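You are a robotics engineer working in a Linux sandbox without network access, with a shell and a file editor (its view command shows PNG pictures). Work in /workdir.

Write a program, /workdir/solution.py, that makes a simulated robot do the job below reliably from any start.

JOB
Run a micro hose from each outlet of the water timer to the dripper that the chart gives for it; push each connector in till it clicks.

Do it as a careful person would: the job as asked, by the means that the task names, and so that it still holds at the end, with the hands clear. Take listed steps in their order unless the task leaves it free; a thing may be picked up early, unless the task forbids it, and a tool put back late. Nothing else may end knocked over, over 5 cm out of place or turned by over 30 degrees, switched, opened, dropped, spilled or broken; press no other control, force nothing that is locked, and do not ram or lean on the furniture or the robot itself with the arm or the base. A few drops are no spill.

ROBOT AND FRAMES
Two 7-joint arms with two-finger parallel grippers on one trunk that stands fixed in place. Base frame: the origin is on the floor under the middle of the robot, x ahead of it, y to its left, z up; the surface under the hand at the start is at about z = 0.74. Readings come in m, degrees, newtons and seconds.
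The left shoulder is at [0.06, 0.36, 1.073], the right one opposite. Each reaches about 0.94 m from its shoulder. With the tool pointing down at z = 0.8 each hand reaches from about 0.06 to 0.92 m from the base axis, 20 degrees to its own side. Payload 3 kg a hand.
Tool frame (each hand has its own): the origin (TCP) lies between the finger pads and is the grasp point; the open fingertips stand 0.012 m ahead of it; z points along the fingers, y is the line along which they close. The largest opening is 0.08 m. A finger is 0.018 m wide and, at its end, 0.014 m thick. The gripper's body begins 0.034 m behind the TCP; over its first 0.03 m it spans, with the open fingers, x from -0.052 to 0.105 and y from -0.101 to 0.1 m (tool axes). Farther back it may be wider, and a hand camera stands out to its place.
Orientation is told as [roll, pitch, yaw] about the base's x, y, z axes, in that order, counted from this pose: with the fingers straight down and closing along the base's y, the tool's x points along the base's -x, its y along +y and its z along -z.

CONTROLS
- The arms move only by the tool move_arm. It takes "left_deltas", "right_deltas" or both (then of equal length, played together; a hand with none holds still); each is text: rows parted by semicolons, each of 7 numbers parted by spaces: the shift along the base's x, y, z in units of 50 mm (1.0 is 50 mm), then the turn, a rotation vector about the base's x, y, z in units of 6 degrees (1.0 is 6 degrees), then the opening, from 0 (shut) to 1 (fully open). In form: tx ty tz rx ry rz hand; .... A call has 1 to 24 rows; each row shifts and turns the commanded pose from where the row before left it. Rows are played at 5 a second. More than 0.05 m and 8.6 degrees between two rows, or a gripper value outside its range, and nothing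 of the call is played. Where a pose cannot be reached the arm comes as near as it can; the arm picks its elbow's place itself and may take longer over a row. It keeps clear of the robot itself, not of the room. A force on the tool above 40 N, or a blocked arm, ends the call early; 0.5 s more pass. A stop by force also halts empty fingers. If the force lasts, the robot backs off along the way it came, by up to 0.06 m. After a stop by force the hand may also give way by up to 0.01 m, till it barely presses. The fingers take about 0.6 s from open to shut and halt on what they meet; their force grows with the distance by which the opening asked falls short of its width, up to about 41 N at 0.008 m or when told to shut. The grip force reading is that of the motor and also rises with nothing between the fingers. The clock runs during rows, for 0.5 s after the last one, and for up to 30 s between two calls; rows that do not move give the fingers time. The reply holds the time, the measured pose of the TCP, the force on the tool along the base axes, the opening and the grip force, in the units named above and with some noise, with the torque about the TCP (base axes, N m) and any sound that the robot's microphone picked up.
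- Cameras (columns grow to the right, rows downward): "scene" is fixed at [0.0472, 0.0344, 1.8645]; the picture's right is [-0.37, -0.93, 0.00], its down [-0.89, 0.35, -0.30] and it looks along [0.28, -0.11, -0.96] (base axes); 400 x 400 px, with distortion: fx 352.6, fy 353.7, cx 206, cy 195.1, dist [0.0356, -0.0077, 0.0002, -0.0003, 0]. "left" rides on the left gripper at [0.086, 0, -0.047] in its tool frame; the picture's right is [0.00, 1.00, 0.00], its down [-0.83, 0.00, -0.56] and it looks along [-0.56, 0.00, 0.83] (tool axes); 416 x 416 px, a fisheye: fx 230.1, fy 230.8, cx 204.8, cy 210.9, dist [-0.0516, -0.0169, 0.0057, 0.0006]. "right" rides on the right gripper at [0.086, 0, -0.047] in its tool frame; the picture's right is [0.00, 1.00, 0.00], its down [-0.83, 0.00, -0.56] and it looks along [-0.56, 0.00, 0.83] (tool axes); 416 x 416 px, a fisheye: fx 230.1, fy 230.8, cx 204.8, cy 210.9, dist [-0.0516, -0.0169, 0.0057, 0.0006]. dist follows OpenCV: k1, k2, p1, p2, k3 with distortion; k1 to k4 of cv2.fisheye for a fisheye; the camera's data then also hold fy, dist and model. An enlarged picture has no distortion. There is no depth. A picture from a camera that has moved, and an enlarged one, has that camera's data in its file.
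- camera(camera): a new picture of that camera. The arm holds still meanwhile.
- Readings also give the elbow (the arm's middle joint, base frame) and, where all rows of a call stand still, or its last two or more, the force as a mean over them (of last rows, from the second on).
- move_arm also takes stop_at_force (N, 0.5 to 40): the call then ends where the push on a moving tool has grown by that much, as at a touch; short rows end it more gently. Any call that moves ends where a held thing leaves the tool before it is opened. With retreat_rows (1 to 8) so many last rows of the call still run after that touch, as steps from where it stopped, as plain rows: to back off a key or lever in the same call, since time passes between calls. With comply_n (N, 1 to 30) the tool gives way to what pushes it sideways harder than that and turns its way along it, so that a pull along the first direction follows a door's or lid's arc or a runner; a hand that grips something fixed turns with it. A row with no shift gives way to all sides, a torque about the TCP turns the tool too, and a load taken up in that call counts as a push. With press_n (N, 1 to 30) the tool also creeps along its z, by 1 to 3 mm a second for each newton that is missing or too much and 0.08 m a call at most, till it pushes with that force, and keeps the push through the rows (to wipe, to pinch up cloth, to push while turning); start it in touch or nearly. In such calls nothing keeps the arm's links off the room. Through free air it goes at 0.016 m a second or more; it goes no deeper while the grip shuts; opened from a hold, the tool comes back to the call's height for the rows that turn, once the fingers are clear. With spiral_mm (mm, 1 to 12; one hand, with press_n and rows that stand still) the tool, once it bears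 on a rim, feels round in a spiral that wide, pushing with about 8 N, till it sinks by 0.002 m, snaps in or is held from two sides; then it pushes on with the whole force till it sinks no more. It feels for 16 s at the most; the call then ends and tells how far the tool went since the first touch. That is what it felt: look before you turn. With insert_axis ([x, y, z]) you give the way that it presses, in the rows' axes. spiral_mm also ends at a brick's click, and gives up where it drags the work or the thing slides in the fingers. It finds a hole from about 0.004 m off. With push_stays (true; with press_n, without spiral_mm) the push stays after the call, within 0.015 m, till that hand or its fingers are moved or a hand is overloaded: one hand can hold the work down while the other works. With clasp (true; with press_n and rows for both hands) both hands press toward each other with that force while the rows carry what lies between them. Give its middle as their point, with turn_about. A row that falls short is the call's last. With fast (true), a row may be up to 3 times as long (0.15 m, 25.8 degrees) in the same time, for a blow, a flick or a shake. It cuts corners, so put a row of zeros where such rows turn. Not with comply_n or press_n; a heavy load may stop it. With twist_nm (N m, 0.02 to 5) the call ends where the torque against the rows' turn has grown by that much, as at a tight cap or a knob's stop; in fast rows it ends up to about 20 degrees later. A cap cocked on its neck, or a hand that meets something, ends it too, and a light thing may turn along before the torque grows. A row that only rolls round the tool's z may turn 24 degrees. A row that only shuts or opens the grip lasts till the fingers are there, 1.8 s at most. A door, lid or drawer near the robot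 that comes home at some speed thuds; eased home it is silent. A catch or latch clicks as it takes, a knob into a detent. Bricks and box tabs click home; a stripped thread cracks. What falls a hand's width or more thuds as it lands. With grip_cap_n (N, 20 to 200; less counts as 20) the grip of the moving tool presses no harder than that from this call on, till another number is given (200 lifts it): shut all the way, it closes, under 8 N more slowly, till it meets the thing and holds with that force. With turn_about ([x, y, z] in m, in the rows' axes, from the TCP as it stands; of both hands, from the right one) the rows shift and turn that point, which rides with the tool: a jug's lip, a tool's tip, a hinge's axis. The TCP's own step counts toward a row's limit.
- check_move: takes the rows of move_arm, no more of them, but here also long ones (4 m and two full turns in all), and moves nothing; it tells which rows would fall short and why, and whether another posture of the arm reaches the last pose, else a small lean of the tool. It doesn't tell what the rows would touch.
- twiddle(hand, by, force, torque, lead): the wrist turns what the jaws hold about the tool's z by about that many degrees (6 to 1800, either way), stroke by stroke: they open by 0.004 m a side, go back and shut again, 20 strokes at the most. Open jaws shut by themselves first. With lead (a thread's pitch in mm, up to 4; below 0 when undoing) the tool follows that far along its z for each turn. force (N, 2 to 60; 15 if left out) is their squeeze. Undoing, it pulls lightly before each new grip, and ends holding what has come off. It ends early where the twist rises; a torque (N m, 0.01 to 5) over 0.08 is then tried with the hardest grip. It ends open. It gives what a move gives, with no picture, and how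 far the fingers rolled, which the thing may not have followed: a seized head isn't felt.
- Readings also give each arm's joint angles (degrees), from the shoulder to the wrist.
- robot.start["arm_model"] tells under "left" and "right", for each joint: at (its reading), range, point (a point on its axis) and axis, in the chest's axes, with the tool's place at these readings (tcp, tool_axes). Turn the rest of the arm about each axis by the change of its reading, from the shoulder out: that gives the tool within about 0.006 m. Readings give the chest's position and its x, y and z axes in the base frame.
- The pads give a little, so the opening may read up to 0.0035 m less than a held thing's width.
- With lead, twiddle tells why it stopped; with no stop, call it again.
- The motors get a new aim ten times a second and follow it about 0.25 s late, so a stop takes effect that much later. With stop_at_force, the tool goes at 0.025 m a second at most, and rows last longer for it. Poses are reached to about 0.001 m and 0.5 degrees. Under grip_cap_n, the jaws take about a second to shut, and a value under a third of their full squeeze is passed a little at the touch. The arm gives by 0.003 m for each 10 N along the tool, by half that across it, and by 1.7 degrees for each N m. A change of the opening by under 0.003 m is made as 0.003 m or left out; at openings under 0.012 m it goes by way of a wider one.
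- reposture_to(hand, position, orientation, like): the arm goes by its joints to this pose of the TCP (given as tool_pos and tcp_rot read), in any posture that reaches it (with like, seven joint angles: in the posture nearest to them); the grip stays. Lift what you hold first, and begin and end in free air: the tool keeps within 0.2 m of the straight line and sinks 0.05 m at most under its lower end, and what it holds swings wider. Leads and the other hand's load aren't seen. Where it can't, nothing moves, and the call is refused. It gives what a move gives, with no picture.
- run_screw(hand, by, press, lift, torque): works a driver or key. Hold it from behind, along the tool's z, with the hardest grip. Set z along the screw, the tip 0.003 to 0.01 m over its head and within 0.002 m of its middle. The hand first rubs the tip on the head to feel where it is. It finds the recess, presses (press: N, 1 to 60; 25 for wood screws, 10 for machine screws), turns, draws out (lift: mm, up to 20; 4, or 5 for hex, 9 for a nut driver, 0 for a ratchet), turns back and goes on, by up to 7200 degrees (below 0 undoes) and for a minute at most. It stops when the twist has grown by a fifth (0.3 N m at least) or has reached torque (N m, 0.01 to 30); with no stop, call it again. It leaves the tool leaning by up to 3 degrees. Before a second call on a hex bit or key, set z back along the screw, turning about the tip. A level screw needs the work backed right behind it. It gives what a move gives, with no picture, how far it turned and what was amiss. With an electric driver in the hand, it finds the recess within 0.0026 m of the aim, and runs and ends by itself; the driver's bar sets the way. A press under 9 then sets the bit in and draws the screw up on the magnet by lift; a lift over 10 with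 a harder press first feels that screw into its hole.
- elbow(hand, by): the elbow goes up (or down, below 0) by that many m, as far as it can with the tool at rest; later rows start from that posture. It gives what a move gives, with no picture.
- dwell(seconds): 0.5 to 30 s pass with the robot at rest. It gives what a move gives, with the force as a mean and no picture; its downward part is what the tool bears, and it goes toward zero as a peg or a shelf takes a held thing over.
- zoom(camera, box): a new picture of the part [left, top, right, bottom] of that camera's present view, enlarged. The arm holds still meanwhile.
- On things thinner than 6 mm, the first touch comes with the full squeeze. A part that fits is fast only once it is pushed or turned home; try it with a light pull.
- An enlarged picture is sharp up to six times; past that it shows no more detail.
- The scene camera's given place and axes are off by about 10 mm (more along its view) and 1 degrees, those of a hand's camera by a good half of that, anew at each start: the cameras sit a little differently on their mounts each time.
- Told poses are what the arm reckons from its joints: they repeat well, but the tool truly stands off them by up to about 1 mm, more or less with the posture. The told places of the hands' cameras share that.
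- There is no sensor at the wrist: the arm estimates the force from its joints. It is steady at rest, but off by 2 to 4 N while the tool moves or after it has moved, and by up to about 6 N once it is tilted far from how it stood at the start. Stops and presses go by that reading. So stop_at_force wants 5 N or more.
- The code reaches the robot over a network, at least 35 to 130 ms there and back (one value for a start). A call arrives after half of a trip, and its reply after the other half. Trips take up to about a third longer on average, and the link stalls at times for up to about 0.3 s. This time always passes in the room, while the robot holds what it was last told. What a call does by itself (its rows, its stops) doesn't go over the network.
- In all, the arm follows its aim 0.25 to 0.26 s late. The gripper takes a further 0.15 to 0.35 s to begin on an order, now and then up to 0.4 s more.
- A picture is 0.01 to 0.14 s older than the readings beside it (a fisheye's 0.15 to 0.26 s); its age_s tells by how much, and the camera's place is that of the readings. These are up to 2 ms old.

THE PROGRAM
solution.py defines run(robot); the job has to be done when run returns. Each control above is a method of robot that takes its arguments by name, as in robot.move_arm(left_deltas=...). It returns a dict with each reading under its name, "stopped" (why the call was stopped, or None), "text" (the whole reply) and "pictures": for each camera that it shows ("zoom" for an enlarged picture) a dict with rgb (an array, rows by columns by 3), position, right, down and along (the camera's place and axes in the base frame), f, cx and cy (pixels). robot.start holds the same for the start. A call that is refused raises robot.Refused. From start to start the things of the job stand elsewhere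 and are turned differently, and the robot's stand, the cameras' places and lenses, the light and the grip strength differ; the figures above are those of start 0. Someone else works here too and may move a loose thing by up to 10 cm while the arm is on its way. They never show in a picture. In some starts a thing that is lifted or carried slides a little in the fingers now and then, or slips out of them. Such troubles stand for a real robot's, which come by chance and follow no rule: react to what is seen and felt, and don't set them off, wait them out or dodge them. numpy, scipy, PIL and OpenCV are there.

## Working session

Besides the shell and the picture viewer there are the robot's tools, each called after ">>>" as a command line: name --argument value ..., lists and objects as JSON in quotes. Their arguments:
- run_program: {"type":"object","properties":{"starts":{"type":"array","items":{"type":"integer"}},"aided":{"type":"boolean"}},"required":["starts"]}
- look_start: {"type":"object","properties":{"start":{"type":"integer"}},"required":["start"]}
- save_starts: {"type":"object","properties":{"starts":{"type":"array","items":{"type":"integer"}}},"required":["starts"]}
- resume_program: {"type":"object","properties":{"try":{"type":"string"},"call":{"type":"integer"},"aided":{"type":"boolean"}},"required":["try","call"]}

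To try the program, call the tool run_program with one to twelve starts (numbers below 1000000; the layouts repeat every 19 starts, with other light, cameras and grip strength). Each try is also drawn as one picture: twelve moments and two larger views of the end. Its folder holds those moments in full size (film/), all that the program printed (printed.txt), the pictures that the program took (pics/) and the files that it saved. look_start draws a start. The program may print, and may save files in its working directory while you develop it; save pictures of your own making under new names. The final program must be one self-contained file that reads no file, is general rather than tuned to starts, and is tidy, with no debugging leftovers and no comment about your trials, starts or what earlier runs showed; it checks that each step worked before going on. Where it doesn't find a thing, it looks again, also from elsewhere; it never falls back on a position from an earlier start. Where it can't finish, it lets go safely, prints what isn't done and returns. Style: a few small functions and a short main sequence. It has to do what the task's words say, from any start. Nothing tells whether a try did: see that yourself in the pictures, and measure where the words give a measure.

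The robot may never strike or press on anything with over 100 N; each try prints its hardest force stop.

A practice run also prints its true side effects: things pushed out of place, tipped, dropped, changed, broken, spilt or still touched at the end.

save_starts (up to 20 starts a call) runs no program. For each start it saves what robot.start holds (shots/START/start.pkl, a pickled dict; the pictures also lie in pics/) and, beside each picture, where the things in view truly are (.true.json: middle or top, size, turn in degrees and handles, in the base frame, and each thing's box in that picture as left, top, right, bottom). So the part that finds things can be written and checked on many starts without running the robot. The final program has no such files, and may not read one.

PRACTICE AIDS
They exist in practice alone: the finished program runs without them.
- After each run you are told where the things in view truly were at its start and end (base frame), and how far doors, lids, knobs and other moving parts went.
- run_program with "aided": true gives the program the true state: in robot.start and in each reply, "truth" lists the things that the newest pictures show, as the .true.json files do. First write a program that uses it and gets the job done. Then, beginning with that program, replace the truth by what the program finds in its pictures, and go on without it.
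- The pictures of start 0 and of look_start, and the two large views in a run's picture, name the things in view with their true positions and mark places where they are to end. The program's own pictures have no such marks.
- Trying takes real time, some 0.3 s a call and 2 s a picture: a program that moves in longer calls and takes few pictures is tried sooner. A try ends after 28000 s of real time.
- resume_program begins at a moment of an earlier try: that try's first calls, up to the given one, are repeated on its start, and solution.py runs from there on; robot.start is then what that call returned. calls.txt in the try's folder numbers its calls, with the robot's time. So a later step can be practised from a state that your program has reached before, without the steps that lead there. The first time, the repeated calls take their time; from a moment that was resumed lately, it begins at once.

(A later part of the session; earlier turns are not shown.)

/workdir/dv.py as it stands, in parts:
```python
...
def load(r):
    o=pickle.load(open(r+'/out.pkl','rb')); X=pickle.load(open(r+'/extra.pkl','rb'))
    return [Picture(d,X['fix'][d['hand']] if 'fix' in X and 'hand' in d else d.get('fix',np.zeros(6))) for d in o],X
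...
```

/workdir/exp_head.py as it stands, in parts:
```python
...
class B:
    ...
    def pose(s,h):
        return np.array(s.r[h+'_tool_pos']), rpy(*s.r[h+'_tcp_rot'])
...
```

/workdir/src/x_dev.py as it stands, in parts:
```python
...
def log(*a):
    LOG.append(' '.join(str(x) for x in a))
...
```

```bash
cd /workdir && cat src/h_hands.py src/i_job.py src/x_dev.py e7.py
```

```text
# ---------------------------------------------------------------- taking and plugging
def box_points(xs, ys, zs):
    return np.array(list(product(*[np.linspace(a, b, int((b - a) / 0.012) + 2) for a, b in (xs, ys, zs)])))


HAND_POINTS = np.vstack([box_points((-0.009, 0.009), (-0.03, 0.03), (-0.034, 0.008)),
                         box_points((-0.021, 0.021), (-0.103, 0.103), (-0.1, -0.034)),
                         box_points((-0.051, -0.029), (-0.016, 0.016), (-0.08, -0.045)),
                         box_points((0.02, 0.106), (-0.018, 0.018), (-0.083, -0.047)),
                         box_points((-0.055, 0.055), (-0.055, 0.055), (-0.26, -0.1))])
GRIP_OPEN = 0.028
RANDOM = np.random.default_rng(0)
GRIPPED = Connector(np.array([0.0074, 0.0, 0.0194]), unit([1, 0, 1]))


def fits(bench, pose):
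    """Whether the hand, in that pose, stays off the fixed things."""
    position, yaw, lean = pose
    return bench.free(position + HAND_POINTS @ attitude(yaw, lean).T).all()


def clutter(scene, pose, radius):
    """How much of the room for the fingertips, beside a thing of that radius, is taken up (0..1)."""
    position, yaw, _ = pose
    aside = radius + np.arange(0.005, 0.022, 0.003)
    spots = np.array(list(product(np.arange(-0.012, 0.0121, 0.003), [*aside, *-aside], [-0.011])))
    return scene.shows(NOT_WOOD, position + spots @ turn(UP, yaw).T).mean()


def grip_pose(arm, bench, connector, lean=-45):
    """The pose that takes a connector by the back of its barrel, slanting from its hose's side."""
    yaw = arm.within_turn(heading(-connector.way))
    position = connector.front - attitude(yaw, lean) @ GRIPPED.front
    return at_height(position, max(position[2], bench.table + 0.016)), yaw, lean


def raised(pose, by):
    return pose[0] + by * UP, pose[1], pose[2]


def sink_to(arm, pose):
    """Come down to the pose, feeling for things under the hand."""
    arm.must(raised(pose, 0.016), step=0.015, rest=0)
    arm.move(pose, step=0.008, stop_at_force=10)
    if arm.pose[0][2] > pose[0][2] + 0.003:
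        raise Blocked("something lies under the hand")


def refit(arm, guess, margin):
    """Look closely at a connector that lies about."""
    picture = arm.look(guess.at(-0.007), margin)
    connector, pin, barrel = fit_connector(picture, guess, 0.009)
    log('refit', picture.index, connector, '%.2f %.2f' % (pin, barrel), 'moved', (connector.front - guess.front) * 1000)  # dev
    if pin + barrel < 0.8:
        raise Unseen("the connector is not as it was seen")
    return connector


def take(arm, bench, connector):
    """Grip a connector; returns the pose in which it was gripped."""
    position, yaw, _ = grip_pose(arm, bench, connector)
    arm.rise()
    arm.must((at_height(position, 1.05), yaw, -10), (position + 0.11 * UP, yaw, -10), opening=GRIP_OPEN)
    connector = refit(arm, connector, 0.04)
    lean = max(-46, -45 - pitch(connector.way))
    pose = grip_pose(arm, bench, connector, lean)
    if not fits(bench, pose) or pitch(connector.way) > 8:
        raise Blocked("the connector lies badly")
    arm.must(raised(pose, 0.06), raised(pose, 0.03), step=0.015)
    connector = refit(arm, connector, 0.032)
    sink_to(arm, grip_pose(arm, bench, connector, lean))
    position = grip_pose(arm, bench, refit(arm, connector, 0.028), lean)[0]
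    if dist(position, arm.pose[0]) > 0.002:
        arm.move((position, *arm.pose[1:]), step=0.008, stop_at_force=10)
    arm.grip(0)
    return arm.pose


def slant(held):
    """The lean of the hand that makes the held connector's pin point down."""
    return np.degrees(np.arctan2(held.way[0], held.way[2]))


def holds(arm):
    return 0.0105 < arm.read("grip_width") < 0.0165


def measure_held(arm):
    """Lift the gripped connector a little and see, against the table, where it is in the tool's frame."""
    position, yaw, lean = arm.pose
    arm.must((position + 0.06 * UP, yaw, min(lean, -20)), step=0.015)
    picture = arm.look(GRIPPED.at(0.002), 0.019, in_tool=True)
    held, pin, barrel = fit_connector(picture, GRIPPED, 0.006, shown=0.008)
    log('held', picture.index, held.at(PIN) * 1000, '%.1f' % slant(held), '%.2f %.2f' % (pin, barrel), arm.read('grip_width'))  # dev
    if pin < 0.5 or not holds(arm) or not 25 < slant(held) < 55:
        raise Trouble("the connector is not held well")
    return held


def follow_held(arm, held):
    """The held connector again, from its pin alone, in case it has slid in the fingers."""
    picture = arm.look(held.at(0.002), 0.019, in_tool=True)
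    now, pin, _ = fit_outline(picture, held, 0.005, 0.001, 0.01)
    sight_line = unit(held.front - picture.position)
    shift = now.front - held.front
    log('slid', picture.index, shift @ picture.axes * 1000, '%.2f' % pin, arm.read('grip_width'))  # dev
    shift -= np.clip(shift @ sight_line, -0.005, 0.005) * sight_line
    if pin < 0.4 or not holds(arm) or (held.front + shift) @ held.way < 0.0145:
        raise Trouble("the connector has slid in the fingers")
    return Connector(held.front + shift, held.way)


def plug_pose(held, socket, yaw):
    """The pose that sets the held connector's pin upright on the socket."""
    lean = min(slant(held), 47)
    return socket - attitude(yaw, lean) @ (held.at(PIN) * [1, 0, 1]), yaw, lean


def hover(arm, pose):
    """Go on to just over the pose, in a posture that leaves the wrist room for the push."""
    start = arm.pose
    for like in (ELBOW_IN, ELBOW_OUT, None):
        if arm.move(raised(pose, 0.03), step=0.02) and arm.can((pose[0] - 0.02 * UP, pose[1], pose[2] + 3)):
            return
        arm.must(start, step=0.02)
        log('posture', like)  # dev
        if like:
            arm.reposture(like)
    raise Trouble("the socket is out of reach")


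def push_in(arm, pose):
    """Feel for the hole under the pin and press the connector home till it clicks."""
    arm.must(raised(pose, 0.003), step=0.01)
    clicked = arm.press(10, 3, spiral_mm=4)
    log('sunk', (pose[0] - arm.pose[0]) * 1000, '%.1f' % (arm.pose[2] - pose[2]), clicked)  # dev
    if not clicked and 0.002 < pose[0][2] - arm.pose[0][2] < PIN + 0.002:
        clicked = arm.press(29, 6)
        log('pushed', (pose[0] - arm.pose[0]) * 1000, '%.1f' % (arm.pose[2] - pose[2]), clicked, arm.read('force'))  # dev
    arm.look(pose[0] + attitude(*pose[1:]) @ GRIPPED.at(PIN), 0.02)  # dev
    if not clicked:
        arm.move(raised(arm.pose, 0.03), step=0.005)
        raise Trouble("the connector did not click")


def let_go(arm):
    """Open the fingers a little and draw them back along themselves."""
    arm.grip(0.024)
    position, yaw, lean = arm.pose
    back = -attitude(yaw, lean)[:, 2]
    arm.move((position + 0.04 * back, yaw, lean), step=0.012, rest=0)
    arm.move((position + 0.16 * back, yaw, lean), step=0.025, rest=0)
    arm.rise()


def look_over(arm, bench, side):
    """The scene on that side of the bench."""
    pictures = []
    arm.rise()
    arm.opening = JAW
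    for back, left, z, lean in [(-0.2, 0.05, 1.1, 0), (-0.2, 0.32, 1.1, 0), (-0.01, 0.32, 1.12, -20), (-0.01, 0.05, 1.12, -20)]:
        arm.place_camera(bench.point(back, side * left, z) + RANDOM.uniform(-0.015, 0.015, 3), bench.yaw, lean)
        pictures.append(arm.look())
        arm.relax()
    log('scene', [p.index for p in pictures])  # dev
    return Scene(pictures, bench)


# ---------------------------------------------------------------- laying a hose out
def clear_place(arm, scene, anchor, radii, wish):
    """A connector as it could lie on bare table, pointing away from the anchor, as near to the wish as may be."""
    bench, options = scene.bench, []
    for radius, angle in product(radii, range(0, 360, 5)):
        place = Connector(at_height(anchor, bench.table + BARREL_R) + radius * towards(angle), towards(angle))
        back, left, _ = bench.local(place.front)
        if -0.19 < back < 0.2 and -0.15 < arm.side * left < 0.6 and fits(bench, grip_pose(arm, bench, place)):
            patch = Grid(at_height(place.at(-0.025), bench.table + 0.004), (0.055, 0.04), 0.004, angle).points
            options.append((dist(place.front, wish) + 2 * scene.shows(NOT_WOOD, patch).mean(), place))
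    for _, place in sorted(options, key=lambda option: option[0])[:20]:
        if arm.can(grip_pose(arm, bench, place)):
            return place
    raise Trouble("no clear place on the table")


def lay_out(arm, scene, connector, line, place):
    """Pinch a hose from above, as near to its connector as there is room, and lay that end at the place."""
    bench, options = scene.bench, []
    line = np.vstack([connector.at([0, -0.01, -0.02]), line[1:]])
    for i, flip in product(range(1, 36), (0, 180)):
        way = unit(line[i - 1] - line[i + 1])
        pose = at_height(line[i], max(line[i][2], bench.table + 0.0135)), arm.within_turn(heading(way) + flip), 0
        swing = wrap(heading(place.way) - heading(way))
        if abs(way[2]) < 0.7 and fits(bench, pose) and arm.within_turn(pose[1] + swing) * arm.side < 80:
            cost = 10 * clutter(scene, pose, BARREL_R if i < 4 else HOSE_R) + 0.03 * i + abs(pose[1] + 55 * arm.side) / 900
            options.append((cost, i * HOSE / 50, pose, arm.within_turn(pose[1] + swing)))
    if not options:
        raise Trouble("a hose lies out of reach")
    _, behind, pose, yaw = min(options, key=lambda option: option[0])
    log('lay_out', behind, bench.local(pose[0]), pose[1], '->', bench.local(place.front), yaw, _)  # dev
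    arm.rise()
    arm.must((at_height(pose[0], 1.05), *pose[1:]), raised(pose, 0.06), opening=GRIP_OPEN)
    sink_to(arm, pose)
    arm.grip(0)
    down = place.at(-behind) + (0.008 + 0.3 * behind) * UP, yaw, 0
    while not fits(bench, down):
        down = raised(down, 0.01)
    height = max(pose[0][2], down[0][2], bench.table + 0.03) + 0.05
    arm.must((at_height(pose[0], height), *pose[1:]), (at_height(down[0], height), yaw, 0), step=0.02)
    sink_to(arm, down)
    arm.grip(GRIP_OPEN)
    arm.rise()


# ---------------------------------------------------------------- the job
def seat(socket):
    """A connector as it sits in the socket."""
    return Connector(socket, -UP)


def tie(scene, connector, socket):
    """The line of a hose from the connector to the socket, and how well the pictures bear it out."""
    return scene.trace(connector, seat(socket)) if dist(connector.front, socket) < HOSE + 0.03 else (None, -1)


def bother(arm, scene, connector):
    """How hard it is to take a connector where it lies; from 1 on it cannot be done."""
    pose = grip_pose(arm, scene.bench, connector, max(-45, -45 - pitch(connector.way)))
    return 8 * clutter(scene, pose, BARREL_R) + (not fits(scene.bench, pose) or not arm.can(pose))


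def loose_end(arm, scene, plugged):
    """The handiest end of a hose that is not plugged in anywhere, and that hose's line."""
    def cost(c):
        back, left, _ = scene.bench.local(c.front)
        log('end', scene.bench.local(c.front), c.way, '%.2f' % bother(arm, scene, c))  # dev
        return np.clip(bother(arm, scene, c), 0.3, 1) - 2 * arm.side * left + 2 * (arm.side * c.way[1] < -0.5)

    for connector in sorted(scene.loose_connectors(), key=cost):
        line, score = scene.trace(connector)
        log('traced', scene.bench.local(connector.front), scene.bench.local(line[-1]), '%.2f' % score)  # dev
        if score > 0.3 and all(tie(scene, connector, socket)[1] < score for socket in plugged):
            return connector, line
    raise Trouble("no loose hose is in view")


def tail_end(arm, scene, source, others):
    """The free end of the hose that is plugged into the source, and that hose's line."""
    ties = [(c, *tie(scene, c, source)) for c in scene.loose_connectors()]
    log('ties', *['%s %.2f' % (scene.bench.local(c.front), s) for c, _, s in ties if s > -1])  # dev
    for connector, line, score in sorted(ties, key=lambda t: -t[2])[:1]:
        if score > 0.25 and all(tie(scene, connector, other)[1] < score for other in others):
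            return connector, line
    raise Trouble("the free end of a hose is not in view")


def fetch(arm, scene, connector, line, anchor, radii):
    """Grip the connector. One that lies badly is laid out at a distance from the anchor, for the next attempt."""
    try:
        if bother(arm, scene, connector) >= 1:
            raise Blocked("there is no room to take the connector")
        return take(arm, scene.bench, connector)
    except Blocked as e:
        log('blocked', e)  # dev
        lay_out(arm, scene, connector, line, clear_place(arm, scene, anchor, radii, connector.front))
        raise


def deliver(arm, bench, way, socket):
    """Carry the gripped connector along the way and plug it into the socket; if that fails, put it back."""
    home = arm.pose
    try:
        held = measure_held(arm)
        arm.must(*way, step=0.025)
        peek('near')  # dev
        hover(arm, plug_pose(held, socket, bench.yaw))
        push_in(arm, plug_pose(follow_held(arm, held), socket, bench.yaw))
    except Trouble:
        if holds(arm):
            arm.rise(0.95)
            arm.move((at_height(home[0], 0.95), *home[1:]), raised(home, 0.025), step=0.025)
            arm.move(raised(home, 0.003), step=0.008, stop_at_force=10)
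        raise
    let_go(arm)
    peek('plugged')  # dev


def plug_first_end(arm, bench, socket, plugged):
    """Let a loose hose hang from the hand, trail its far end onto clear table and plug the held end in."""
    scene = look_over(arm, bench, arm.side)
    connector, line = loose_end(arm, scene, plugged)
    wish = socket + 0.27 * towards(bench.yaw + arm.side * (155 - 270 * abs(bench.local(socket)[1])))
    tail = clear_place(arm, scene, socket, [0.27], wish)
    log('tail to', bench.local(tail.front))  # dev
    position, yaw, _ = fetch(arm, scene, connector, line, line[-1], [0.37, 0.42, 0.47])
    out = bench.yaw + 30 * arm.side
    over = tail.front - 0.05 * towards(out)
    deliver(arm, bench, [(at_height(position, 0.95), yaw, -30), (at_height(position, 1.14), yaw, 0),
                         (at_height(over, 1.14), out, 0), (at_height(over, 1.06), out, 0),
                         (at_height(socket + 0.06 * tail.way, 0.93), bench.yaw, 20)], socket)


def plug_second_end(arm, bench, source, socket, others):
    """Plug the free end of the hose that comes from the source into the socket."""
    scene = look_over(arm, bench, arm.side)
    connector, line = tail_end(arm, scene, source, others)
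    position, yaw, _ = fetch(arm, scene, connector, line, source, [0.26])
    inward = at_height(source + 0.2 * unit(at_height(position - source, 0)), 0.97)
    before = at_height(source - 0.19 * towards(bench.yaw), 0.97)
    deliver(arm, bench, [(inward, yaw, -10), (before, bench.yaw, 0),
                         (at_height(socket - 0.07 * towards(bench.yaw), 0.92), bench.yaw, 20)], socket)


def insist(step, arm, *arguments):
    """Repeat a step till it has worked."""
    for _ in range(6):
        try:
            return step(arm, *arguments)
        except Trouble as trouble:
            last = trouble
            print(SECTION[0], trouble)  # dev
            log('TROUBLE', trouble); peek('trouble')  # dev
            arm.grip(GRIP_OPEN)
    raise last


import pickle, time
np.set_printoptions(precision=4, suppress=True, linewidth=200)
LOG, PICS = [], []
def log(*a):
    LOG.append(' '.join(str(x) for x in a))
_look = Arm.look
def _look2(self, *a, **k):
    p = _look(self, *a, **k); d = dict(p.data); d.update(fix=self.fix.copy(), tag=self.hand[0]+' %.0f' % self.readings['time_s'], pose=self.frame, hand=self.hand, opening=self.opening); PICS.append(d); p.index = len(PICS)-1
    return p
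Arm.look = _look2
_call = Arm.call
NCALL=[0]
def _call2(self, control, **k):
    r = _call(self, control, **k); h = self.hand
    if 'time_s' in r:
        extra = [l for l in r['text'].split('\n') if not l.startswith(('left_', 'right_', 'chest', 'time_s', 'left joints', 'right joints', 'stops so far'))]
        log('   ', control[:4], h[0], r['time_s'], r[h+'_tool_pos'], r[h+'_tcp_rot'], 'F', r[h+'_force'], 'w', r[h+'_grip_width'], 'q', [int(round(v)) for v in r[h+'_joint angles']], extra or '')
    return r
Arm.call = _call2
def scene(robot, box=None):
    r = robot.camera(camera='scene') if box is None else robot.zoom(camera='scene', box=[float(v) for v in box])
    d = dict(list(r['pictures'].values())[0]); d['tag'] = 'scene'; PICS.append(d)
def dump(**extra):
    pickle.dump(PICS, open('out.pkl', 'wb')); open('log.txt', 'w').write('\n'.join(LOG)+'\n'); pickle.dump(extra, open('extra.pkl', 'wb'))

ROBOT=[]
PEEK=[True]
def peek(tag, b=None):
    if not PEEK[0]: return
    r=ROBOT[0]; d=dict(r.zoom(camera='scene', box=BOX)['pictures']['zoom']); d['tag']='S '+tag; PICS.append(d); log('peek',len(PICS)-1,tag)
BOX=[30.,30.,370.,370.]
ARMS=[]; WATCH=[False]
def watch(arm,bench,tag):
    if not WATCH[0]: return
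    o=ARMS[arm.side>0]
    if tag=='over': o.place_camera(bench.point(-0.15,-arm.side*0.3,1.0),arm.side*75,45)
    o.look(); PICS[-1]['tag']+=' '+tag
    if tag=='near': o.park()
SECTION=['']
def section(s): SECTION[0]=s; log('===',s)
def run(robot):
  X={}; ROBOT.append(robot)
  try:
    readings=dict(robot.start); arms=[Arm(robot,h,readings) for h in HANDS]; L,R=arms; ARMS[:]=arms
    b,col=survey(arms); X.update(S=np.vstack([b.outlets,b.drippers]),fix={'left':L.fix,'right':R.fix})
    chart=read_chart(L,b,col); log('chart',chart)
    plugged=[]
    for arm,ks in((L,(0,1,2)),(R,(5,4,3))):
        for k in ks:
            section('D%d'%k); insist(plug_first_end,arm,b,b.drippers[k],plugged); plugged.append(b.drippers[k])
        arm.park()
    order=[2,3,1,4,0,5]
    for i,k in enumerate(order):
        arm=arms[k>2]; section('O%d'%k); insist(plug_second_end,arm,b,b.drippers[k],b.outlets[list(chart).index(k)],b.drippers[order[i+1:]]); arm.park()
    peek('end'); look_over(L,b,1); L.park(); look_over(R,b,-1); R.park()
  except Trouble as e: print('gave up',e)
  finally: dump(**X)
```

```bash
cd /workdir && python3 -c "
import json,glob,pickle,numpy as np
for d in sorted(glob.glob('shots/*'),key=lambda s:int(s.split('/')[-1]) if s.split('/')[-1].isdigit() else 0):
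    fs=glob.glob(d+'/**/*scene*.true.json',recursive=True)
    if not fs: continue
    t=json.load(open(fs[0]))
    th=t if isinstance(t,list) else t.get('things',t)
    if isinstance(th,dict): th=[dict(name=k,**v) if isinstance(v,dict) else v for k,v in th.items()]
    tm=[x for x in th if 'timer' in str(x.get('name',''))][:1]
    print(d,[ {k:x[k] for k in x if k in('middle','top','turn','turn_deg')} for x in tm])
"
```

```text
shots/0 []
shots/1 []
shots/2 []
shots/3 []
shots/4 []
shots/5 []
shots/6 []
shots/7 []
shots/8 []
shots/9 []
shots/10 []
shots/11 []
shots/12 []
shots/13 []
shots/14 []
shots/15 []
shots/16 []
shots/17 []
shots/18 []
```

```bash
cd /workdir && ls shots/0 shots/0/pics | head -20; head -c 900 shots/0/pics/000_scene.true.json
```

```text
shots/0:
pics
start.pkl

shots/0/pics:
000_left.json
000_left.png
000_left.true.json
000_right.json
000_right.png
000_right.true.json
000_scene.json
000_scene.png
000_scene.true.json
{"time_s": 0.0, "things": [{"name": "micro hose", "centre": [0.238, 0.249, 0.744], "corners": [[0.22, 0.08, 0.747], [0.256, 0.418, 0.747], [0.256, 0.418, 0.747], [0.22, 0.08, 0.747]], "top_z": 0.747, "box": [67, 253, 175, 287]}, {"name": "hose connector", "centre": [0.258, 0.434, 0.747], "size": [0.014, 0.014, 0.037], "yaw": 172.0, "tilt": 90, "foot_top_z": [0.74, 0.755], "box": [56, 283, 68, 291]}, {"name": "hose connector", "centre": [0.218, 0.063, 0.747], "size": [0.014, 0.014, 0.037], "yaw": 172.0, "tilt": 90, "foot_top_z": [0.74, 0.755], "box": [174, 250, 185, 256]}, {"name": "micro hose", "centre": [0.223, -0.343, 0.744], "corners": [[0.205, -0.512, 0.747], [0.246, -0.174, 0.747], [0.246, -0.174, 0.747], [0.205, -0.512, 0.747]], "top_z": 0.747, "box": [246, 189, 342, 218]}, {"name": "hose connector", "centre": [0.249, -0.158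, 0.747], "size": [0.014, 0.014, 0.037], "yaw": 167.0, "ti
```

```bash
cd /workdir && python3 -c "
import json
for s in range(19):
    t=json.load(open(f'shots/{s}/pics/000_scene.true.json'))['things']
    tm=[x for x in t if 'timer' in x['name']][:1]
    print(s,[(x['centre'],x.get('yaw')) for x in tm])
"
```

```text
0 []
1 []
2 []
3 []
4 []
5 []
6 []
7 []
8 []
9 []
10 []
11 []
12 []
13 []
14 []
15 []
16 []
17 []
18 []
```

>>> run_program --starts '[12,0,3]'

```text
start 12: the program ran to its end; ended at 791 s after 582 calls; force stops 2, the hardest at 79 N; side effects: none; picture: runs/020_start12/film.png
truly, at the start (base frame, m): micro hose middle [0.403, 0.171, 0.746]; hose connector middle [0.466, 0.347, 0.747], turned 162.0 degrees; hose connector middle [0.343, -0.005, 0.747], turned -17.0 degrees; micro hose middle [0.324, -0.292, 0.744]; hose connector middle [0.325, -0.105, 0.747], turned 179.0 degrees; hose connector middle [0.323, -0.478, 0.747], turned 179.0 degrees; micro hose middle [0.367, 0.11, 0.744]; hose connector middle [0.384, 0.29, 0.747], turned 160.0 degrees; hose connector middle [0.37, -0.074, 0.747], turned 175.0 degrees; micro hose middle [0.366, -0.348, 0.744]; hose connector middle [0.368, -0.161, 0.747], turned 179.0 degrees; hose connector middle [0.365, -0.534, 0.747], turned 179.0 degrees; micro hose middle [0.44, 0.101, 0.745]; hose connector middle [0.427, 0.287, 0.748], turned -86.0 degrees; hose connector middle [0.449, -0.084, 0.747], turned -171.0 degrees; micro hose middle [0.412, -0.294, 0.744]
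truly, at the end (base frame, m): micro hose middle [0.634, 0.247, 0.814]; hose connector middle [0.59, 0.125, 0.808], turned -1.0 degrees; hose connector middle [0.6, 0.399, 0.749], turned 130.0 degrees; micro hose middle [0.563, -0.197, 0.891]; hose connector middle [0.518, -0.205, 0.792], turned 8.0 degrees; hose connector middle [0.59, -0.145, 0.808], turned -179.0 degrees; micro hose middle [0.577, -0.028, 0.888]; hose connector middle [0.59, -0.055, 0.808], turned 0.0 degrees; hose connector middle [0.518, 0.005, 0.792], turned -175.0 degrees; micro hose middle [0.645, -0.431, 0.813]; hose connector middle [0.623, -0.587, 0.748], turned 110.0 degrees; hose connector middle [0.589, -0.326, 0.808], turned -179.0 degrees; micro hose middle [0.564, -0.043, 0.89]; hose connector middle [0.59, 0.035, 0.808], turned 0.0 degrees; hose connector middle [0.518, -0.121, 0.792], turned -168.0 degrees; micro hose middle [0.6, -0.362, 0.832]
O4 no clear place on the table
O4 no clear place on the table
O4 no clear place on the table
O4 no clear place on the table
O4 no clear place on the table
O4 no clear place on the table
gave up no clear place on the table

start 0: the program ran to its end; ended at 374 s after 318 calls; force stops 1, the hardest at 40 N; side effects: none; picture: runs/020_start0/film.png
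truly, at the start (base frame, m): micro hose middle [0.238, 0.249, 0.744]; hose connector middle [0.258, 0.434, 0.747], turned 172.0 degrees; hose connector middle [0.218, 0.063, 0.747], turned 172.0 degrees; micro hose middle [0.223, -0.343, 0.744]; hose connector middle [0.249, -0.158, 0.747], turned 167.0 degrees; hose connector middle [0.204, -0.529, 0.747], turned 171.0 degrees; micro hose middle [0.256, 0.095, 0.744]; hose connector middle [0.306, 0.272, 0.747], turned 97.0 degrees; hose connector middle [0.234, -0.09, 0.747], turned 175.0 degrees; micro hose middle [0.35, -0.299, 0.746]; hose connector middle [0.271, -0.132, 0.747], turned 17.0 degrees; hose connector middle [0.476, -0.427, 0.748], turned -121.0 degrees; micro hose middle [0.314, 0.161, 0.744]; hose connector middle [0.315, 0.347, 0.747], turned 179.0 degrees; hose connector middle [0.312, -0.025, 0.747], turned 179.0 degrees; micro hose middle [0.33, -0.278, 0.744]
truly, at the end (base frame, m): micro hose middle [0.238, 0.249, 0.744]; hose connector middle [0.258, 0.434, 0.747], turned 172.0 degrees; hose connector middle [0.218, 0.063, 0.747], turned 172.0 degrees; micro hose middle [0.223, -0.343, 0.744]; hose connector middle [0.249, -0.158, 0.747], turned 167.0 degrees; hose connector middle [0.204, -0.529, 0.747], turned 171.0 degrees; micro hose middle [0.507, 0.199, 0.836]; hose connector middle [0.49, 0.085, 0.808], turned 1.0 degrees; hose connector middle [0.443, 0.328, 0.75], turned 129.0 degrees; micro hose middle [0.35, -0.299, 0.746]; hose connector middle [0.271, -0.132, 0.747], turned 17.0 degrees; hose connector middle [0.476, -0.427, 0.748], turned -121.0 degrees; micro hose middle [0.544, 0.291, 0.806]; hose connector middle [0.49, 0.175, 0.808], turned 1.0 degrees; hose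 connector middle [0.515, 0.447, 0.748], turned 45.0 degrees; micro hose middle [0.33, -0.278, 0.744]
D2 the left hand did not get where it should
D2 the left hand did not get where it should
D2 the left hand did not get where it should
D2 the left hand did not get where it should
D2 the left hand did not get where it should
D2 the left hand did not get where it should
gave up the left hand did not get where it should

start 3: the program ran to its end; ended at 668 s after 493 calls; force stops 2, the hardest at 48 N; side effects: none; picture: runs/020_start3/film.png
truly, at the start (base frame, m): micro hose middle [0.268, 0.085, 0.744]; hose connector middle [0.28, 0.271, 0.747], turned 176.0 degrees; hose connector middle [0.257, -0.101, 0.747], turned 176.0 degrees; micro hose middle [0.288, -0.318, 0.744]; hose connector middle [0.289, -0.131, 0.747], turned 179.0 degrees; hose connector middle [0.287, -0.505, 0.747], turned 179.0 degrees; micro hose middle [0.356, 0.144, 0.744]; hose connector middle [0.377, 0.329, 0.747], turned 173.0 degrees; hose connector middle [0.334, -0.042, 0.747], turned 173.0 degrees; micro hose middle [0.335, -0.294, 0.744]; hose connector middle [0.344, -0.108, 0.747], turned 177.0 degrees; hose connector middle [0.327, -0.481, 0.747], turned 177.0 degrees; micro hose middle [0.39, 0.083, 0.744]; hose connector middle [0.402, 0.27, 0.747], turned 176.0 degrees; hose connector middle [0.379, -0.103, 0.747], turned 176.0 degrees; micro hose middle [0.376, -0.385, 0.744]
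truly, at the end (base frame, m): micro hose middle [0.521, 0.108, 0.824]; hose connector middle [0.54, -0.015, 0.808], turned 1.0 degrees; hose connector middle [0.413, 0.207, 0.749], turned -138.0 degrees; micro hose middle [0.288, -0.318, 0.744]; hose connector middle [0.289, -0.131, 0.747], turned 179.0 degrees; hose connector middle [0.287, -0.505, 0.747], turned 179.0 degrees; micro hose middle [0.594, 0.181, 0.819]; hose connector middle [0.54, 0.075, 0.808], turned 2.0 degrees; hose connector middle [0.58, 0.338, 0.749], turned 97.0 degrees; micro hose middle [0.335, -0.294, 0.744]; hose connector middle [0.344, -0.108, 0.747], turned 177.0 degrees; hose connector middle [0.327, -0.481, 0.747], turned 177.0 degrees; micro hose middle [0.497, -0.006, 0.825]; hose connector middle [0.54, -0.105, 0.808], turned 1.0 degrees; hose connector middle [0.368, 0.014, 0.75], turned -179.0 degrees; micro hose middle [0.573, -0.508, 0.804]
D1 the left hand did not get where it should
D1 the left hand did not get where it should
D1 the left hand did not get where it should
D5 the connector did not click
D4 the right hand did not get where it should
D4 the right hand did not get where it should
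D4 the right hand did not get where it should
D4 the right hand did not get where it should
D4 the right hand did not get where it should
D4 the right hand did not get where it should
gave up the right hand did not get where it should
```

```bash
cd /workdir; cat > lg.sh <<'E'
# usage: lg.sh RUNDIR_GLOB [width] -> log without plain moves
f=$(ls -d runs/$1)/log.txt
grep -v -E "^    (move|repo).*\] $" $f | sed -E "s/Connector\(front=array\(//; s/\), way=array\(/ /; s/\)\)//; s/the commanded pose.*//; s/  +/ /g" | cut -c1-${2:-230}
E
cat sheet.py dv.py; sh lg.sh 020_start12 200 | grep -v -E "^(end|traced|peek|refit|scene)"
```

```text
import sys,pickle,cv2,numpy as np,glob
run=sorted(glob.glob('runs/*'))[-1] if sys.argv[1]=='last' else glob.glob('runs/%03d_*'%int(sys.argv[1]))[0]
o=pickle.load(open(run+'/out.pkl','rb'))
size=int(sys.argv[2]) if len(sys.argv)>2 else 416
cols=int(sys.argv[3]) if len(sys.argv)>3 else 4
idx=[int(a) for a in sys.argv[4].split(',')] if len(sys.argv)>4 else range(len(o))
ims=[]
for i in idx:
    p=o[i]; im=cv2.resize(p['rgb'][:,:,::-1],(size,size),interpolation=cv2.INTER_CUBIC)
    cv2.putText(im,'%d %s'%(i,p.get('tag','')),(4,16),0,.55,(0,255,255),2); ims.append(im)
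while len(ims)%cols: ims.append(ims[0]*0)
cv2.imwrite('v/a.png',np.vstack([np.hstack(ims[k:k+cols]) for k in range(0,len(ims),cols)])); print(run,len(o))
import pickle,glob,time,sys
for f in sorted(glob.glob('src/[a-w]_*.py')): exec(compile(open(f).read(),f,'exec'))
np.set_printoptions(precision=4,suppress=True,linewidth=200)
def load(r):
    o=pickle.load(open(r+'/out.pkl','rb')); X=pickle.load(open(r+'/extra.pkl','rb'))
    return [Picture(d,X['fix'][d['hand']] if 'fix' in X and 'hand' in d else d.get('fix',np.zeros(6))) for d in o],X
def bgr(rgb): return np.ascontiguousarray((np.clip(rgb,0,1)*255).astype(np.uint8)[:,:,::-1])
def draw(p,conns=(),lines=(),k=2):
    im=cv2.resize(p.rgb[:,:,::-1],None,fx=k,fy=k,interpolation=cv2.INTER_CUBIC)
    px=lambda q:np.round((p.project(q)+0.5)*k-0.5).astype(np.int32)
    cols=[(0,0,255),(0,255,0),(255,0,0),(0,255,255),(255,0,255),(255,255,0)]
    for i,l in enumerate(lines): cv2.polylines(im,[px(l)],False,cols[i%6],1)
    for i,c in enumerate(conns):
        a,b=px(c.at([-BARREL,PIN])); cv2.line(im,tuple(a),tuple(b),(0,0,255),1); cv2.putText(im,str(i),tuple(b+[3,-3]),0,.45,(255,255,255),1)
    return im
def drawfit(p,c,size=416):
    im=cv2.resize(p.rgb[:,:,::-1],None,fx=2,fy=2,interpolation=cv2.INTER_CUBIC)
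    for sh,col in((PIN_SHAPE,(255,0,0)),(BARREL_SHAPE,(0,0,255))):
        for q in (p.project(outline(p,c,sh))+0.5)*2-0.5: cv2.circle(im,tuple(np.round(q*8).astype(int)),12,col,-1,cv2.LINE_AA,3)
    return cv2.resize(im,(size,size),interpolation=cv2.INTER_AREA)
survey 0.17141533549878338 115 [ 0.5178 -0.0997 0.7839 -0.0014 0.042 ] [ 0.5897 -0.0998 0.8001 -0.0011 0.0901] [-0.0033 -0.003 0.002 -0.0022 -0.002 0.0013] [-0.0062 0.0011 0.0038 -0.0054 0.0143 0.0004
chart [2 0 4 1 5 3]
=== D0
tail to [0.048 0.4942 0.7473]
 move l 100.9 [0.4627, 0.336, 0.7584] [-0.4, 44.1, -109.4] F [-1.5, 0.2, 0.8] w 0.0279 q [35, 26, -20, 144, -76, 37, -19] ["stopped in row 3 (left hand): the force on the tool changed by as much as wa
held 27 [13.9745 0.4311 29.0953] 45.8 0.95 0.75 0.0132
slid 29 [-0.2375 -0.5988 -3.8443] 0.78 0.0132
 move l 129.3 [0.5769, 0.1241, 0.8228] [0.3, -46.7, -0.1] F [-2.7, -0.2, 0.2] w 0.0135 q [90, 64, -66, 138, -29, -33, 90] ['the left tool went since the first touch: [-0.0019, -0.0008, -0.0039]', 'sto
sunk [2.0026 1.3804 7.0701] 0.9 False
 move l 131.1 [0.5778, 0.1244, 0.8179] [-0.2, -47.7, 0.6] F [-3.2, 2.8, 27.9] w 0.0135 q [90, 65, -65, 138, -26, -34, 90] ['heard: snap']
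pushed [ 1.1026 1.0804 11.9701] 1.9 True [-3.2 2.8 27.9]
=== D1
tail to [-0.0634 0.3688 0.7473]
held 39 [14.5333 0.133 27.8395] 45.2 0.95 0.85 0.0135
slid 41 [-0.1319 -0.659 -3.9833] 0.82 0.0135
 move l 198.3 [0.5789, 0.0344, 0.8226] [-0.1, -46.5, -0.3] F [-2.6, -0.2, 1.7] w 0.0135 q [90, 56, -56, 131, -11, -19, 72] ['the left tool went since the first touch: [-0.0019, -0.0007, -0.0039]', 'st
sunk [1.5244 0.9902 6.8939] 1.3 False
 move l 200.1 [0.5794, 0.0349, 0.8178] [-0.9, -47.3, 0.5] F [-1.4, 2.5, 28.3] w 0.0135 q [90, 57, -55, 131, -9, -20, 73] ['heard: snap']
pushed [ 1.0244 0.4902 11.6939] 2.1 True [-1.4 2.5 28.3]
 move l 202.2 [0.5776, 0.0345, 0.8073] [0.8, -46.3, -0.7] F [-1.5, -0.1, 2.4] w 0.0234 q [90, 58, -54, 130, -10, -19, 72] ['stopped in row 1 (left hand): the force on the tool passed its limit at 53 N
=== D2
tail to [-0.1621 0.1797 0.7473]
held 51 [14.6055 0.4872 26.7416] 45.5 0.94 0.76 0.0135
slid 53 [ 0.1298 -0.2116 -2.0382] 0.81 0.0135
 move l 263.9 [0.5819, -0.0561, 0.8231] [1.3, -45.6, -1.0] F [-0.5, -0.3, -0.9] w 0.0135 q [-4, 52, 51, 112, -115, 56, 118] ['the left tool went since the first touch: [0.0008, -0.0005, -0.0024]', 'st
sunk [-0.9056 1.4014 5.7499] 0.1 False
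 move l 265.7 [0.5815, -0.056, 0.8179] [1.3, -46.5, -0.7] F [-6.8, 5.4, 28.0] w 0.0135 q [-3, 52, 50, 111, -116, 57, 120] ['heard: snap']
pushed [-0.5056 1.3014 10.9499] 1.0 True [-6.8 5.4 28. ]
=== D5
tail to [ 0.0489 -0.4942 0.7473]
held 63 [16.0217 -0.2298 27.3919] 44.9 0.88 0.97 0.0135
slid 65 [-0.1894 -0.0927 -1.622 ] 0.85 0.0135
 move r 337.1 [0.5783, -0.327, 0.8234] [1.2, -46.1, -0.7] F [0.6, -0.9, -2.4] w 0.0135 q [87, 64, -67, 140, 149, 38, -90] ['the right tool went since the first touch: [-0.0026, -0.0014, -0.0034]', 'st
sunk [3.2462 2.0366 7.0995] 1.3 False
 move r 339.0 [0.5785, -0.3266, 0.8193] [1.4, -46.8, -0.9] F [0.7, 0.1, 22.1] w 0.0135 q [87, 65, -66, 139, 151, 38, -91] ['heard: snap']
pushed [ 3.0462 1.6366 11.1995] 2.0 True [ 0.7 0.1 22.1]
=== D4
tail to [-0.0626 -0.3691 0.7473]
held 75 [15.8632 -0.277 27.986 ] 45.0 0.85 0.99 0.0135
slid 77 [-0.2484 -0.1638 -1.8793] 0.89 0.0135
 move r 404.5 [0.5799, -0.2363, 0.8252] [1.2, -45.6, -1.4] F [0.5, -1.0, -3.2] w 0.0135 q [-56, 47, 63, 138, -141, 43, 117] ['the right tool went since the first touch: [-0.0006, -0.0014, -0.0037]', '
sunk [1.137 1.4253 5.6005] 0.6 False
 move r 406.4 [0.5806, -0.2352, 0.8198] [0.7, -46.6, -0.8] F [-1.5, -2.5, 28.7] w 0.0135 q [-56, 48, 62, 138, -144, 45, 118] ['heard: snap']
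pushed [ 0.437 0.3253 11.0005] 1.6 True [-1.5 -2.5 28.7]
=== D3
tail to [-0.1346 -0.2189 0.7473]
held 87 [16.3325 -0.2801 27.8157] 44.6 0.84 0.99 0.0135
slid 89 [-0.1298 -0.0527 -1.1161] 0.89 0.0135
 move r 470.7 [0.5805, -0.1475, 0.8239] [1.3, -45.1, -1.0] F [0.2, -1.5, -2.5] w 0.0135 q [-71, -85, 112, 130, 132, 31, -42] ['the right tool went since the first touch: [-0.0006, -0.0015, -0.0033]', 
sunk [1.3138 2.7122 7.2544] 0.6 False
 move r 472.5 [0.58, -0.147, 0.8187] [1.4, -46.2, -1.3] F [-1.5, 1.6, 27.2] w 0.0135 q [-71, -86, 113, 129, 134, 30, -43] ['heard: snap']
pushed [ 1.8138 2.2122 12.4544] 1.7 True [-1.5 1.6 27.2]
 move r 474.2 [0.5788, -0.1467, 0.8088] [-0.2, -45.3, 0.0] F [-1.8, -1.0, -1.5] w 0.0237 q [-72, -85, 114, 128, 133, 28, -44] ['stopped in row 1 (right hand): the force on the tool passed its limit at
=== O2
ties [-0.1061 0.1571 0.7497] 0.65 [-0.0674 -0.2212 0.75 ] 0.09
held 99 [14.4633 0.3904 27.8318] 45.8 0.89 0.76 0.0135
slid 101 [ 0.1591 -0.6707 -4.2874] 0.75 0.0135
 move l 533.1 [0.5089, 0.0041, 0.8066] [1.2, -46.4, -1.4] F [-2.7, 1.6, 0.0] w 0.0135 q [104, 59, -59, 136, -14, -16, 85] ['the left tool went since the first touch: [0.0009, -0.0008, -0.0036]', 'stop
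sunk [-0.7958 1.3463 6.4974] 0.6 False
 move l 534.9 [0.5085, 0.0045, 0.8003] [0.9, -47.2, -0.7] F [-9.1, 6.1, 24.9] w 0.0132 q [104, 61, -59, 136, -13, -16, 85] ['heard: snap']
pushed [-0.3958 0.9463 12.7974] 1.4 True [-9.1 6.1 24.9]
=== O3
ties [-0.0669 -0.2241 0.7472] 0.61
held 111 [17.4865 -0.4939 26.0201] 47.6 0.88 0.78 0.0135
slid 113 [-0.0451 -0.2098 -3.1155] 0.87 0.0135
 move r 595.9 [0.5105, -0.2067, 0.8076] [1.5, -47.5, -1.2] F [0.8, -0.9, -2.1] w 0.0135 q [-69, -72, 117, 141, 155, 26, -72] ['the right tool went since the first touch: [0.0001, -0.0011, -0.0036]', '
sunk [0.0649 1.9365 6.2994] 0.5 False
 move r 597.7 [0.5098, -0.2064, 0.8023] [1.6, -48.5, -1.4] F [-0.9, 2.1, 28.9] w 0.0135 q [-68, -74, 118, 141, 157, 26, -72] ['heard: snap']
pushed [ 0.7649 1.6365 11.5994] 1.5 True [-0.9 2.1 28.9]
 move r 606.6 [0.4034, -0.3163, 1.0603] [0.0, -30.1, -0.1] F [0.6, -0.5, -2.1] w 0.0795 q [19, -25, -3, 144, 163, -33, -152] ['right hand out of reach, approached as far as the arm can: row 4 (row 4: 
=== O1
ties [0.0009 0.3873 0.7489] 0.71
held 123 [15.6183 0.3906 26.586 ] 45.9 0.93 0.59 0.0135
slid 125 [-0.3297 -0.6543 -4.0715] 0.79 0.0135
 move l 650.2 [0.5075, -0.12, 0.8077] [-1.5, -46.2, 0.7] F [-3.0, 0.2, 0.8] w 0.0135 q [93, 51, -48, 113, -55, 6, 120] ['the left tool went since the first touch: [-0.0025, 0.0009, -0.0027]', 'stopped
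sunk [ 2.0861 -0.6796 5.3893] 0.3 False
 move l 652.1 [0.508, -0.1208, 0.8019] [-2.0, -46.8, 1.4] F [-5.5, 1.9, 29.2] w 0.0135 q [94, 54, -50, 113, -53, 5, 120] ['heard: snap']
pushed [ 1.5861 0.1204 11.1893] 1.0 True [-5.5 1.9 29.2]
=== O4
 move r 668.7 [0.4028, -0.3135, 1.0592] [0.0, -30.1, -0.1] F [-0.5, -1.6, -2.2] w 0.0795 q [19, -25, -2, 144, 163, -33, -151] ['right hand out of reach, approached as far as the arm can: row 1 (row 1:
 move r 669.7 [0.4033, -0.3154, 1.0576] [0.2, -29.6, -0.2] F [-0.7, -1.6, -2.2] w 0.0795 q [19, -24, -3, 144, 163, -33, -152] ['right hand out of reach, approached as far as the arm can: row 1 (row 1:
 move r 670.6 [0.4049, -0.3156, 1.0568] [0.2, -29.6, -0.2] F [-0.4, -1.8, -2.3] w 0.0795 q [19, -24, -3, 144, 163, -33, -152] ['right hand out of reach, approached as far as the arm can: row 1 (row 1:
 move r 671.5 [0.4069, -0.3144, 1.0552] [0.3, -29.1, -0.2] F [-0.1, -1.9, -1.9] w 0.0795 q [20, -23, -4, 143, 163, -33, -152] ['right hand out of reach, approached as far as the arm can: row 1 (row 1:
ties [ 0.139 -0.0035 0.7324] 0.58 [ 0.003 -0.389 0.7472] 0.54 [-0.0312 -0.3609 0.7976] 0.68
blocked there is no room to take the connector
TROUBLE no clear place on the table
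 move r 688.2 [0.4067, -0.3122, 1.0545] [-0.2, -29.0, 0.0] F [0.3, -2.6, -1.9] w 0.0795 q [20, -23, -3, 143, 163, -33, -151] ['right hand out of reach, approached as far as the arm can: row 1 (row 1: 
 move r 689.1 [0.4076, -0.3133, 1.0534] [-0.2, -29.0, 0.0] F [0.0, -1.5, -1.6] w 0.0795 q [20, -23, -3, 143, 163, -33, -151] ['right hand out of reach, approached as far as the arm can: row 1 (row 1: 
 move r 690.0 [0.4089, -0.3147, 1.0527] [-0.1, -28.5, -0.1] F [0.3, -1.7, -1.8] w 0.0795 q [20, -22, -4, 143, 163, -33, -152] ['right hand out of reach, approached as far as the arm can: row 1 (row 1:
 move r 691.0 [0.4109, -0.3122, 1.0507] [0.0, -28.0, -0.2] F [0.4, -2.1, -1.8] w 0.0795 q [20, -21, -4, 142, 163, -33, -152] ['right hand out of reach, approached as far as the arm can: row 1 (row 1: 
ties [ 0.1191 -0.0165 0.7502] 0.14 [0.0547 0.1158 0.8131] -0.24 [-0.0318 -0.3598 0.7993] 0.55 [ 0.1403 -0.0049 0.7327] 0.78 [ 0.0039 -0.3908 0.7462] 0.68
blocked there is no room to take the connector
TROUBLE no clear place on the table
 move r 706.3 [0.4115, -0.3101, 1.0491] [0.1, -28.0, -0.2] F [0.2, -2.0, -1.8] w 0.0798 q [20, -21, -4, 142, 163, -33, -151] ['right hand out of reach, approached as far as the arm can: row 1 (row 1: 
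 move r 707.2 [0.411, -0.3111, 1.0485] [0.1, -28.0, -0.2] F [0.6, -2.2, -1.7] w 0.0798 q [20, -21, -4, 142, 163, -32, -151] ['right hand out of reach, approached as far as the arm can: row 1 (row 1: j
 move r 708.1 [0.4134, -0.3127, 1.0475] [0.2, -27.5, 0.3] F [0.0, -1.8, -2.0] w 0.0798 q [21, -20, -6, 142, 164, -33, -153] ['right hand out of reach, approached as far as the arm can: row 1 (row 1: j
 move r 709.1 [0.4155, -0.3105, 1.046] [0.2, -27.5, 0.2] F [-0.2, -1.7, -2.1] w 0.0798 q [21, -20, -5, 142, 164, -32, -153] ['right hand out of reach, approached as far as the arm can: row 1 (row 1: j
ties [ 0.1348 -0.0058 0.7359] 0.52 [-0.0439 -0.3477 0.8183] 0.52 [-0.0013 -0.3845 0.7552] 0.69 [0.0517 0.1103 0.8163] -0.36
blocked there is no room to take the connector
TROUBLE no clear place on the table
 move r 726.3 [0.4152, -0.3076, 1.0443] [-0.3, -27.2, 0.5] F [0.2, -2.1, -3.2] w 0.0801 q [21, -19, -5, 142, 163, -33, -152] ['right hand out of reach, approached as far as the arm can: row 1 (row 1: 
 move r 727.2 [0.4159, -0.3089, 1.0444] [-0.3, -27.2, 0.5] F [-0.2, -1.3, -3.5] w 0.0801 q [21, -19, -5, 141, 163, -33, -152] ['right hand out of reach, approached as far as the arm can: row 1 (row 1:
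 move r 728.2 [0.4177, -0.3103, 1.0424] [-0.1, -26.7, 0.4] F [0.2, -1.5, -3.8] w 0.0801 q [22, -19, -6, 141, 164, -33, -153] ['right hand out of reach, approached as far as the arm can: row 1 (row 1: 
 move r 729.1 [0.4191, -0.3088, 1.0412] [0.0, -26.3, 0.3] F [-0.3, -0.5, -3.4] w 0.0801 q [22, -18, -6, 140, 164, -33, -153] ['right hand out of reach, approached as far as the arm can: row 1 (row 1: 
ties [ 0.1371 -0.0045 0.734 ] 0.79 [-0.0309 -0.3582 0.7996] 0.42 [-0.0054 -0.3807 0.7609] 0.36 [ 0.016 -0.4133 0.8317] 0.36
blocked there is no room to take the connector
TROUBLE no clear place on the table
 move r 747.7 [0.4196, -0.3063, 1.0401] [0.1, -26.3, 0.3] F [-0.5, -1.2, -3.7] w 0.0795 q [22, -18, -6, 140, 164, -33, -152] ['right hand out of reach, approached as far as the arm can: row 1 (row 1: 
 move r 748.7 [0.419, -0.3092, 1.0392] [0.1, -26.3, 0.3] F [-0.4, -0.5, -3.9] w 0.0795 q [22, -18, -6, 141, 164, -33, -153] ['right hand out of reach, approached as far as the arm can: row 1 (row 1: j
 move r 749.6 [0.421, -0.3096, 1.0382] [0.2, -25.8, 0.2] F [-0.2, -1.1, -3.9] w 0.0795 q [23, -17, -7, 140, 164, -33, -154] ['right hand out of reach, approached as far as the arm can: row 1 (row 1: j
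 move r 750.6 [0.4224, -0.3081, 1.0365] [0.2, -25.8, 0.3] F [-0.6, -1.3, -3.1] w 0.0795 q [23, -17, -7, 140, 164, -33, -153] ['right hand out of reach, approached as far as the arm can: row 1 (row 1: 
ties [ 0.12 -0.0154 0.7502] 0.45 [ 0.1311 -0.008 0.7394] 0.73 [-0.0399 -0.3506 0.8124] 0.66 [ 0.0041 -0.3897 0.7461] 0.55 [ 0.0224 -0.4189 0.8254] 0.36 [0.0952 0.061 0.8003] -0.64 [0.1489 0.1117 0.759
blocked there is no room to take the connector
TROUBLE no clear place on the table
 move r 766.5 [0.4225, -0.3081, 1.0389] [0.2, -25.8, 0.2] F [-0.3, -0.9, -3.1] w 0.0282 q [23, -17, -7, 140, 164, -33, -154] ['right hand out of reach, approached as far as the arm can: row 1 (row 1: 
 move r 767.8 [0.423, -0.3061, 1.0373] [0.2, -25.8, 0.2] F [-0.3, -1.2, -2.4] w 0.0801 q [23, -17, -7, 140, 164, -33, -153] ['right hand out of reach, approached as far as the arm can: row 1 (row 1: j
 move r 768.8 [0.4224, -0.3082, 1.0364] [0.2, -25.8, 0.2] F [0.2, -0.9, -2.2] w 0.0801 q [23, -17, -7, 140, 164, -32, -153] ['right hand out of reach, approached as far as the arm can: row 1 (row 1: j
 move r 769.7 [0.4243, -0.3097, 1.0352] [0.4, -25.3, 0.1] F [-0.1, -0.5, -2.5] w 0.0801 q [23, -16, -8, 139, 165, -33, -154] ['right hand out of reach, approached as far as the arm can: row 1 (row 1: 
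 move r 770.9 [0.4269, -0.3081, 1.0339] [0.4, -25.3, 0.1] F [-1.0, 0.0, -2.4] w 0.0801 q [23, -16, -8, 139, 165, -32, -154] ['right hand out of reach, approached as far as the arm can: row 1 (row 1: j
ties [ 0.1213 -0.0137 0.7483] -0.43 [ 0.1349 -0.0049 0.7356] 0.30 [-0.0012 -0.3862 0.7528] 0.69 [-0.0307 -0.3586 0.7985] 0.28 [0.0553 0.1128 0.8129] 0.15 [ 0.0165 -0.4117 0.8317] 0.38 [ 0.032 -0.4274 
blocked there is no room to take the connector
TROUBLE no clear place on the table
```

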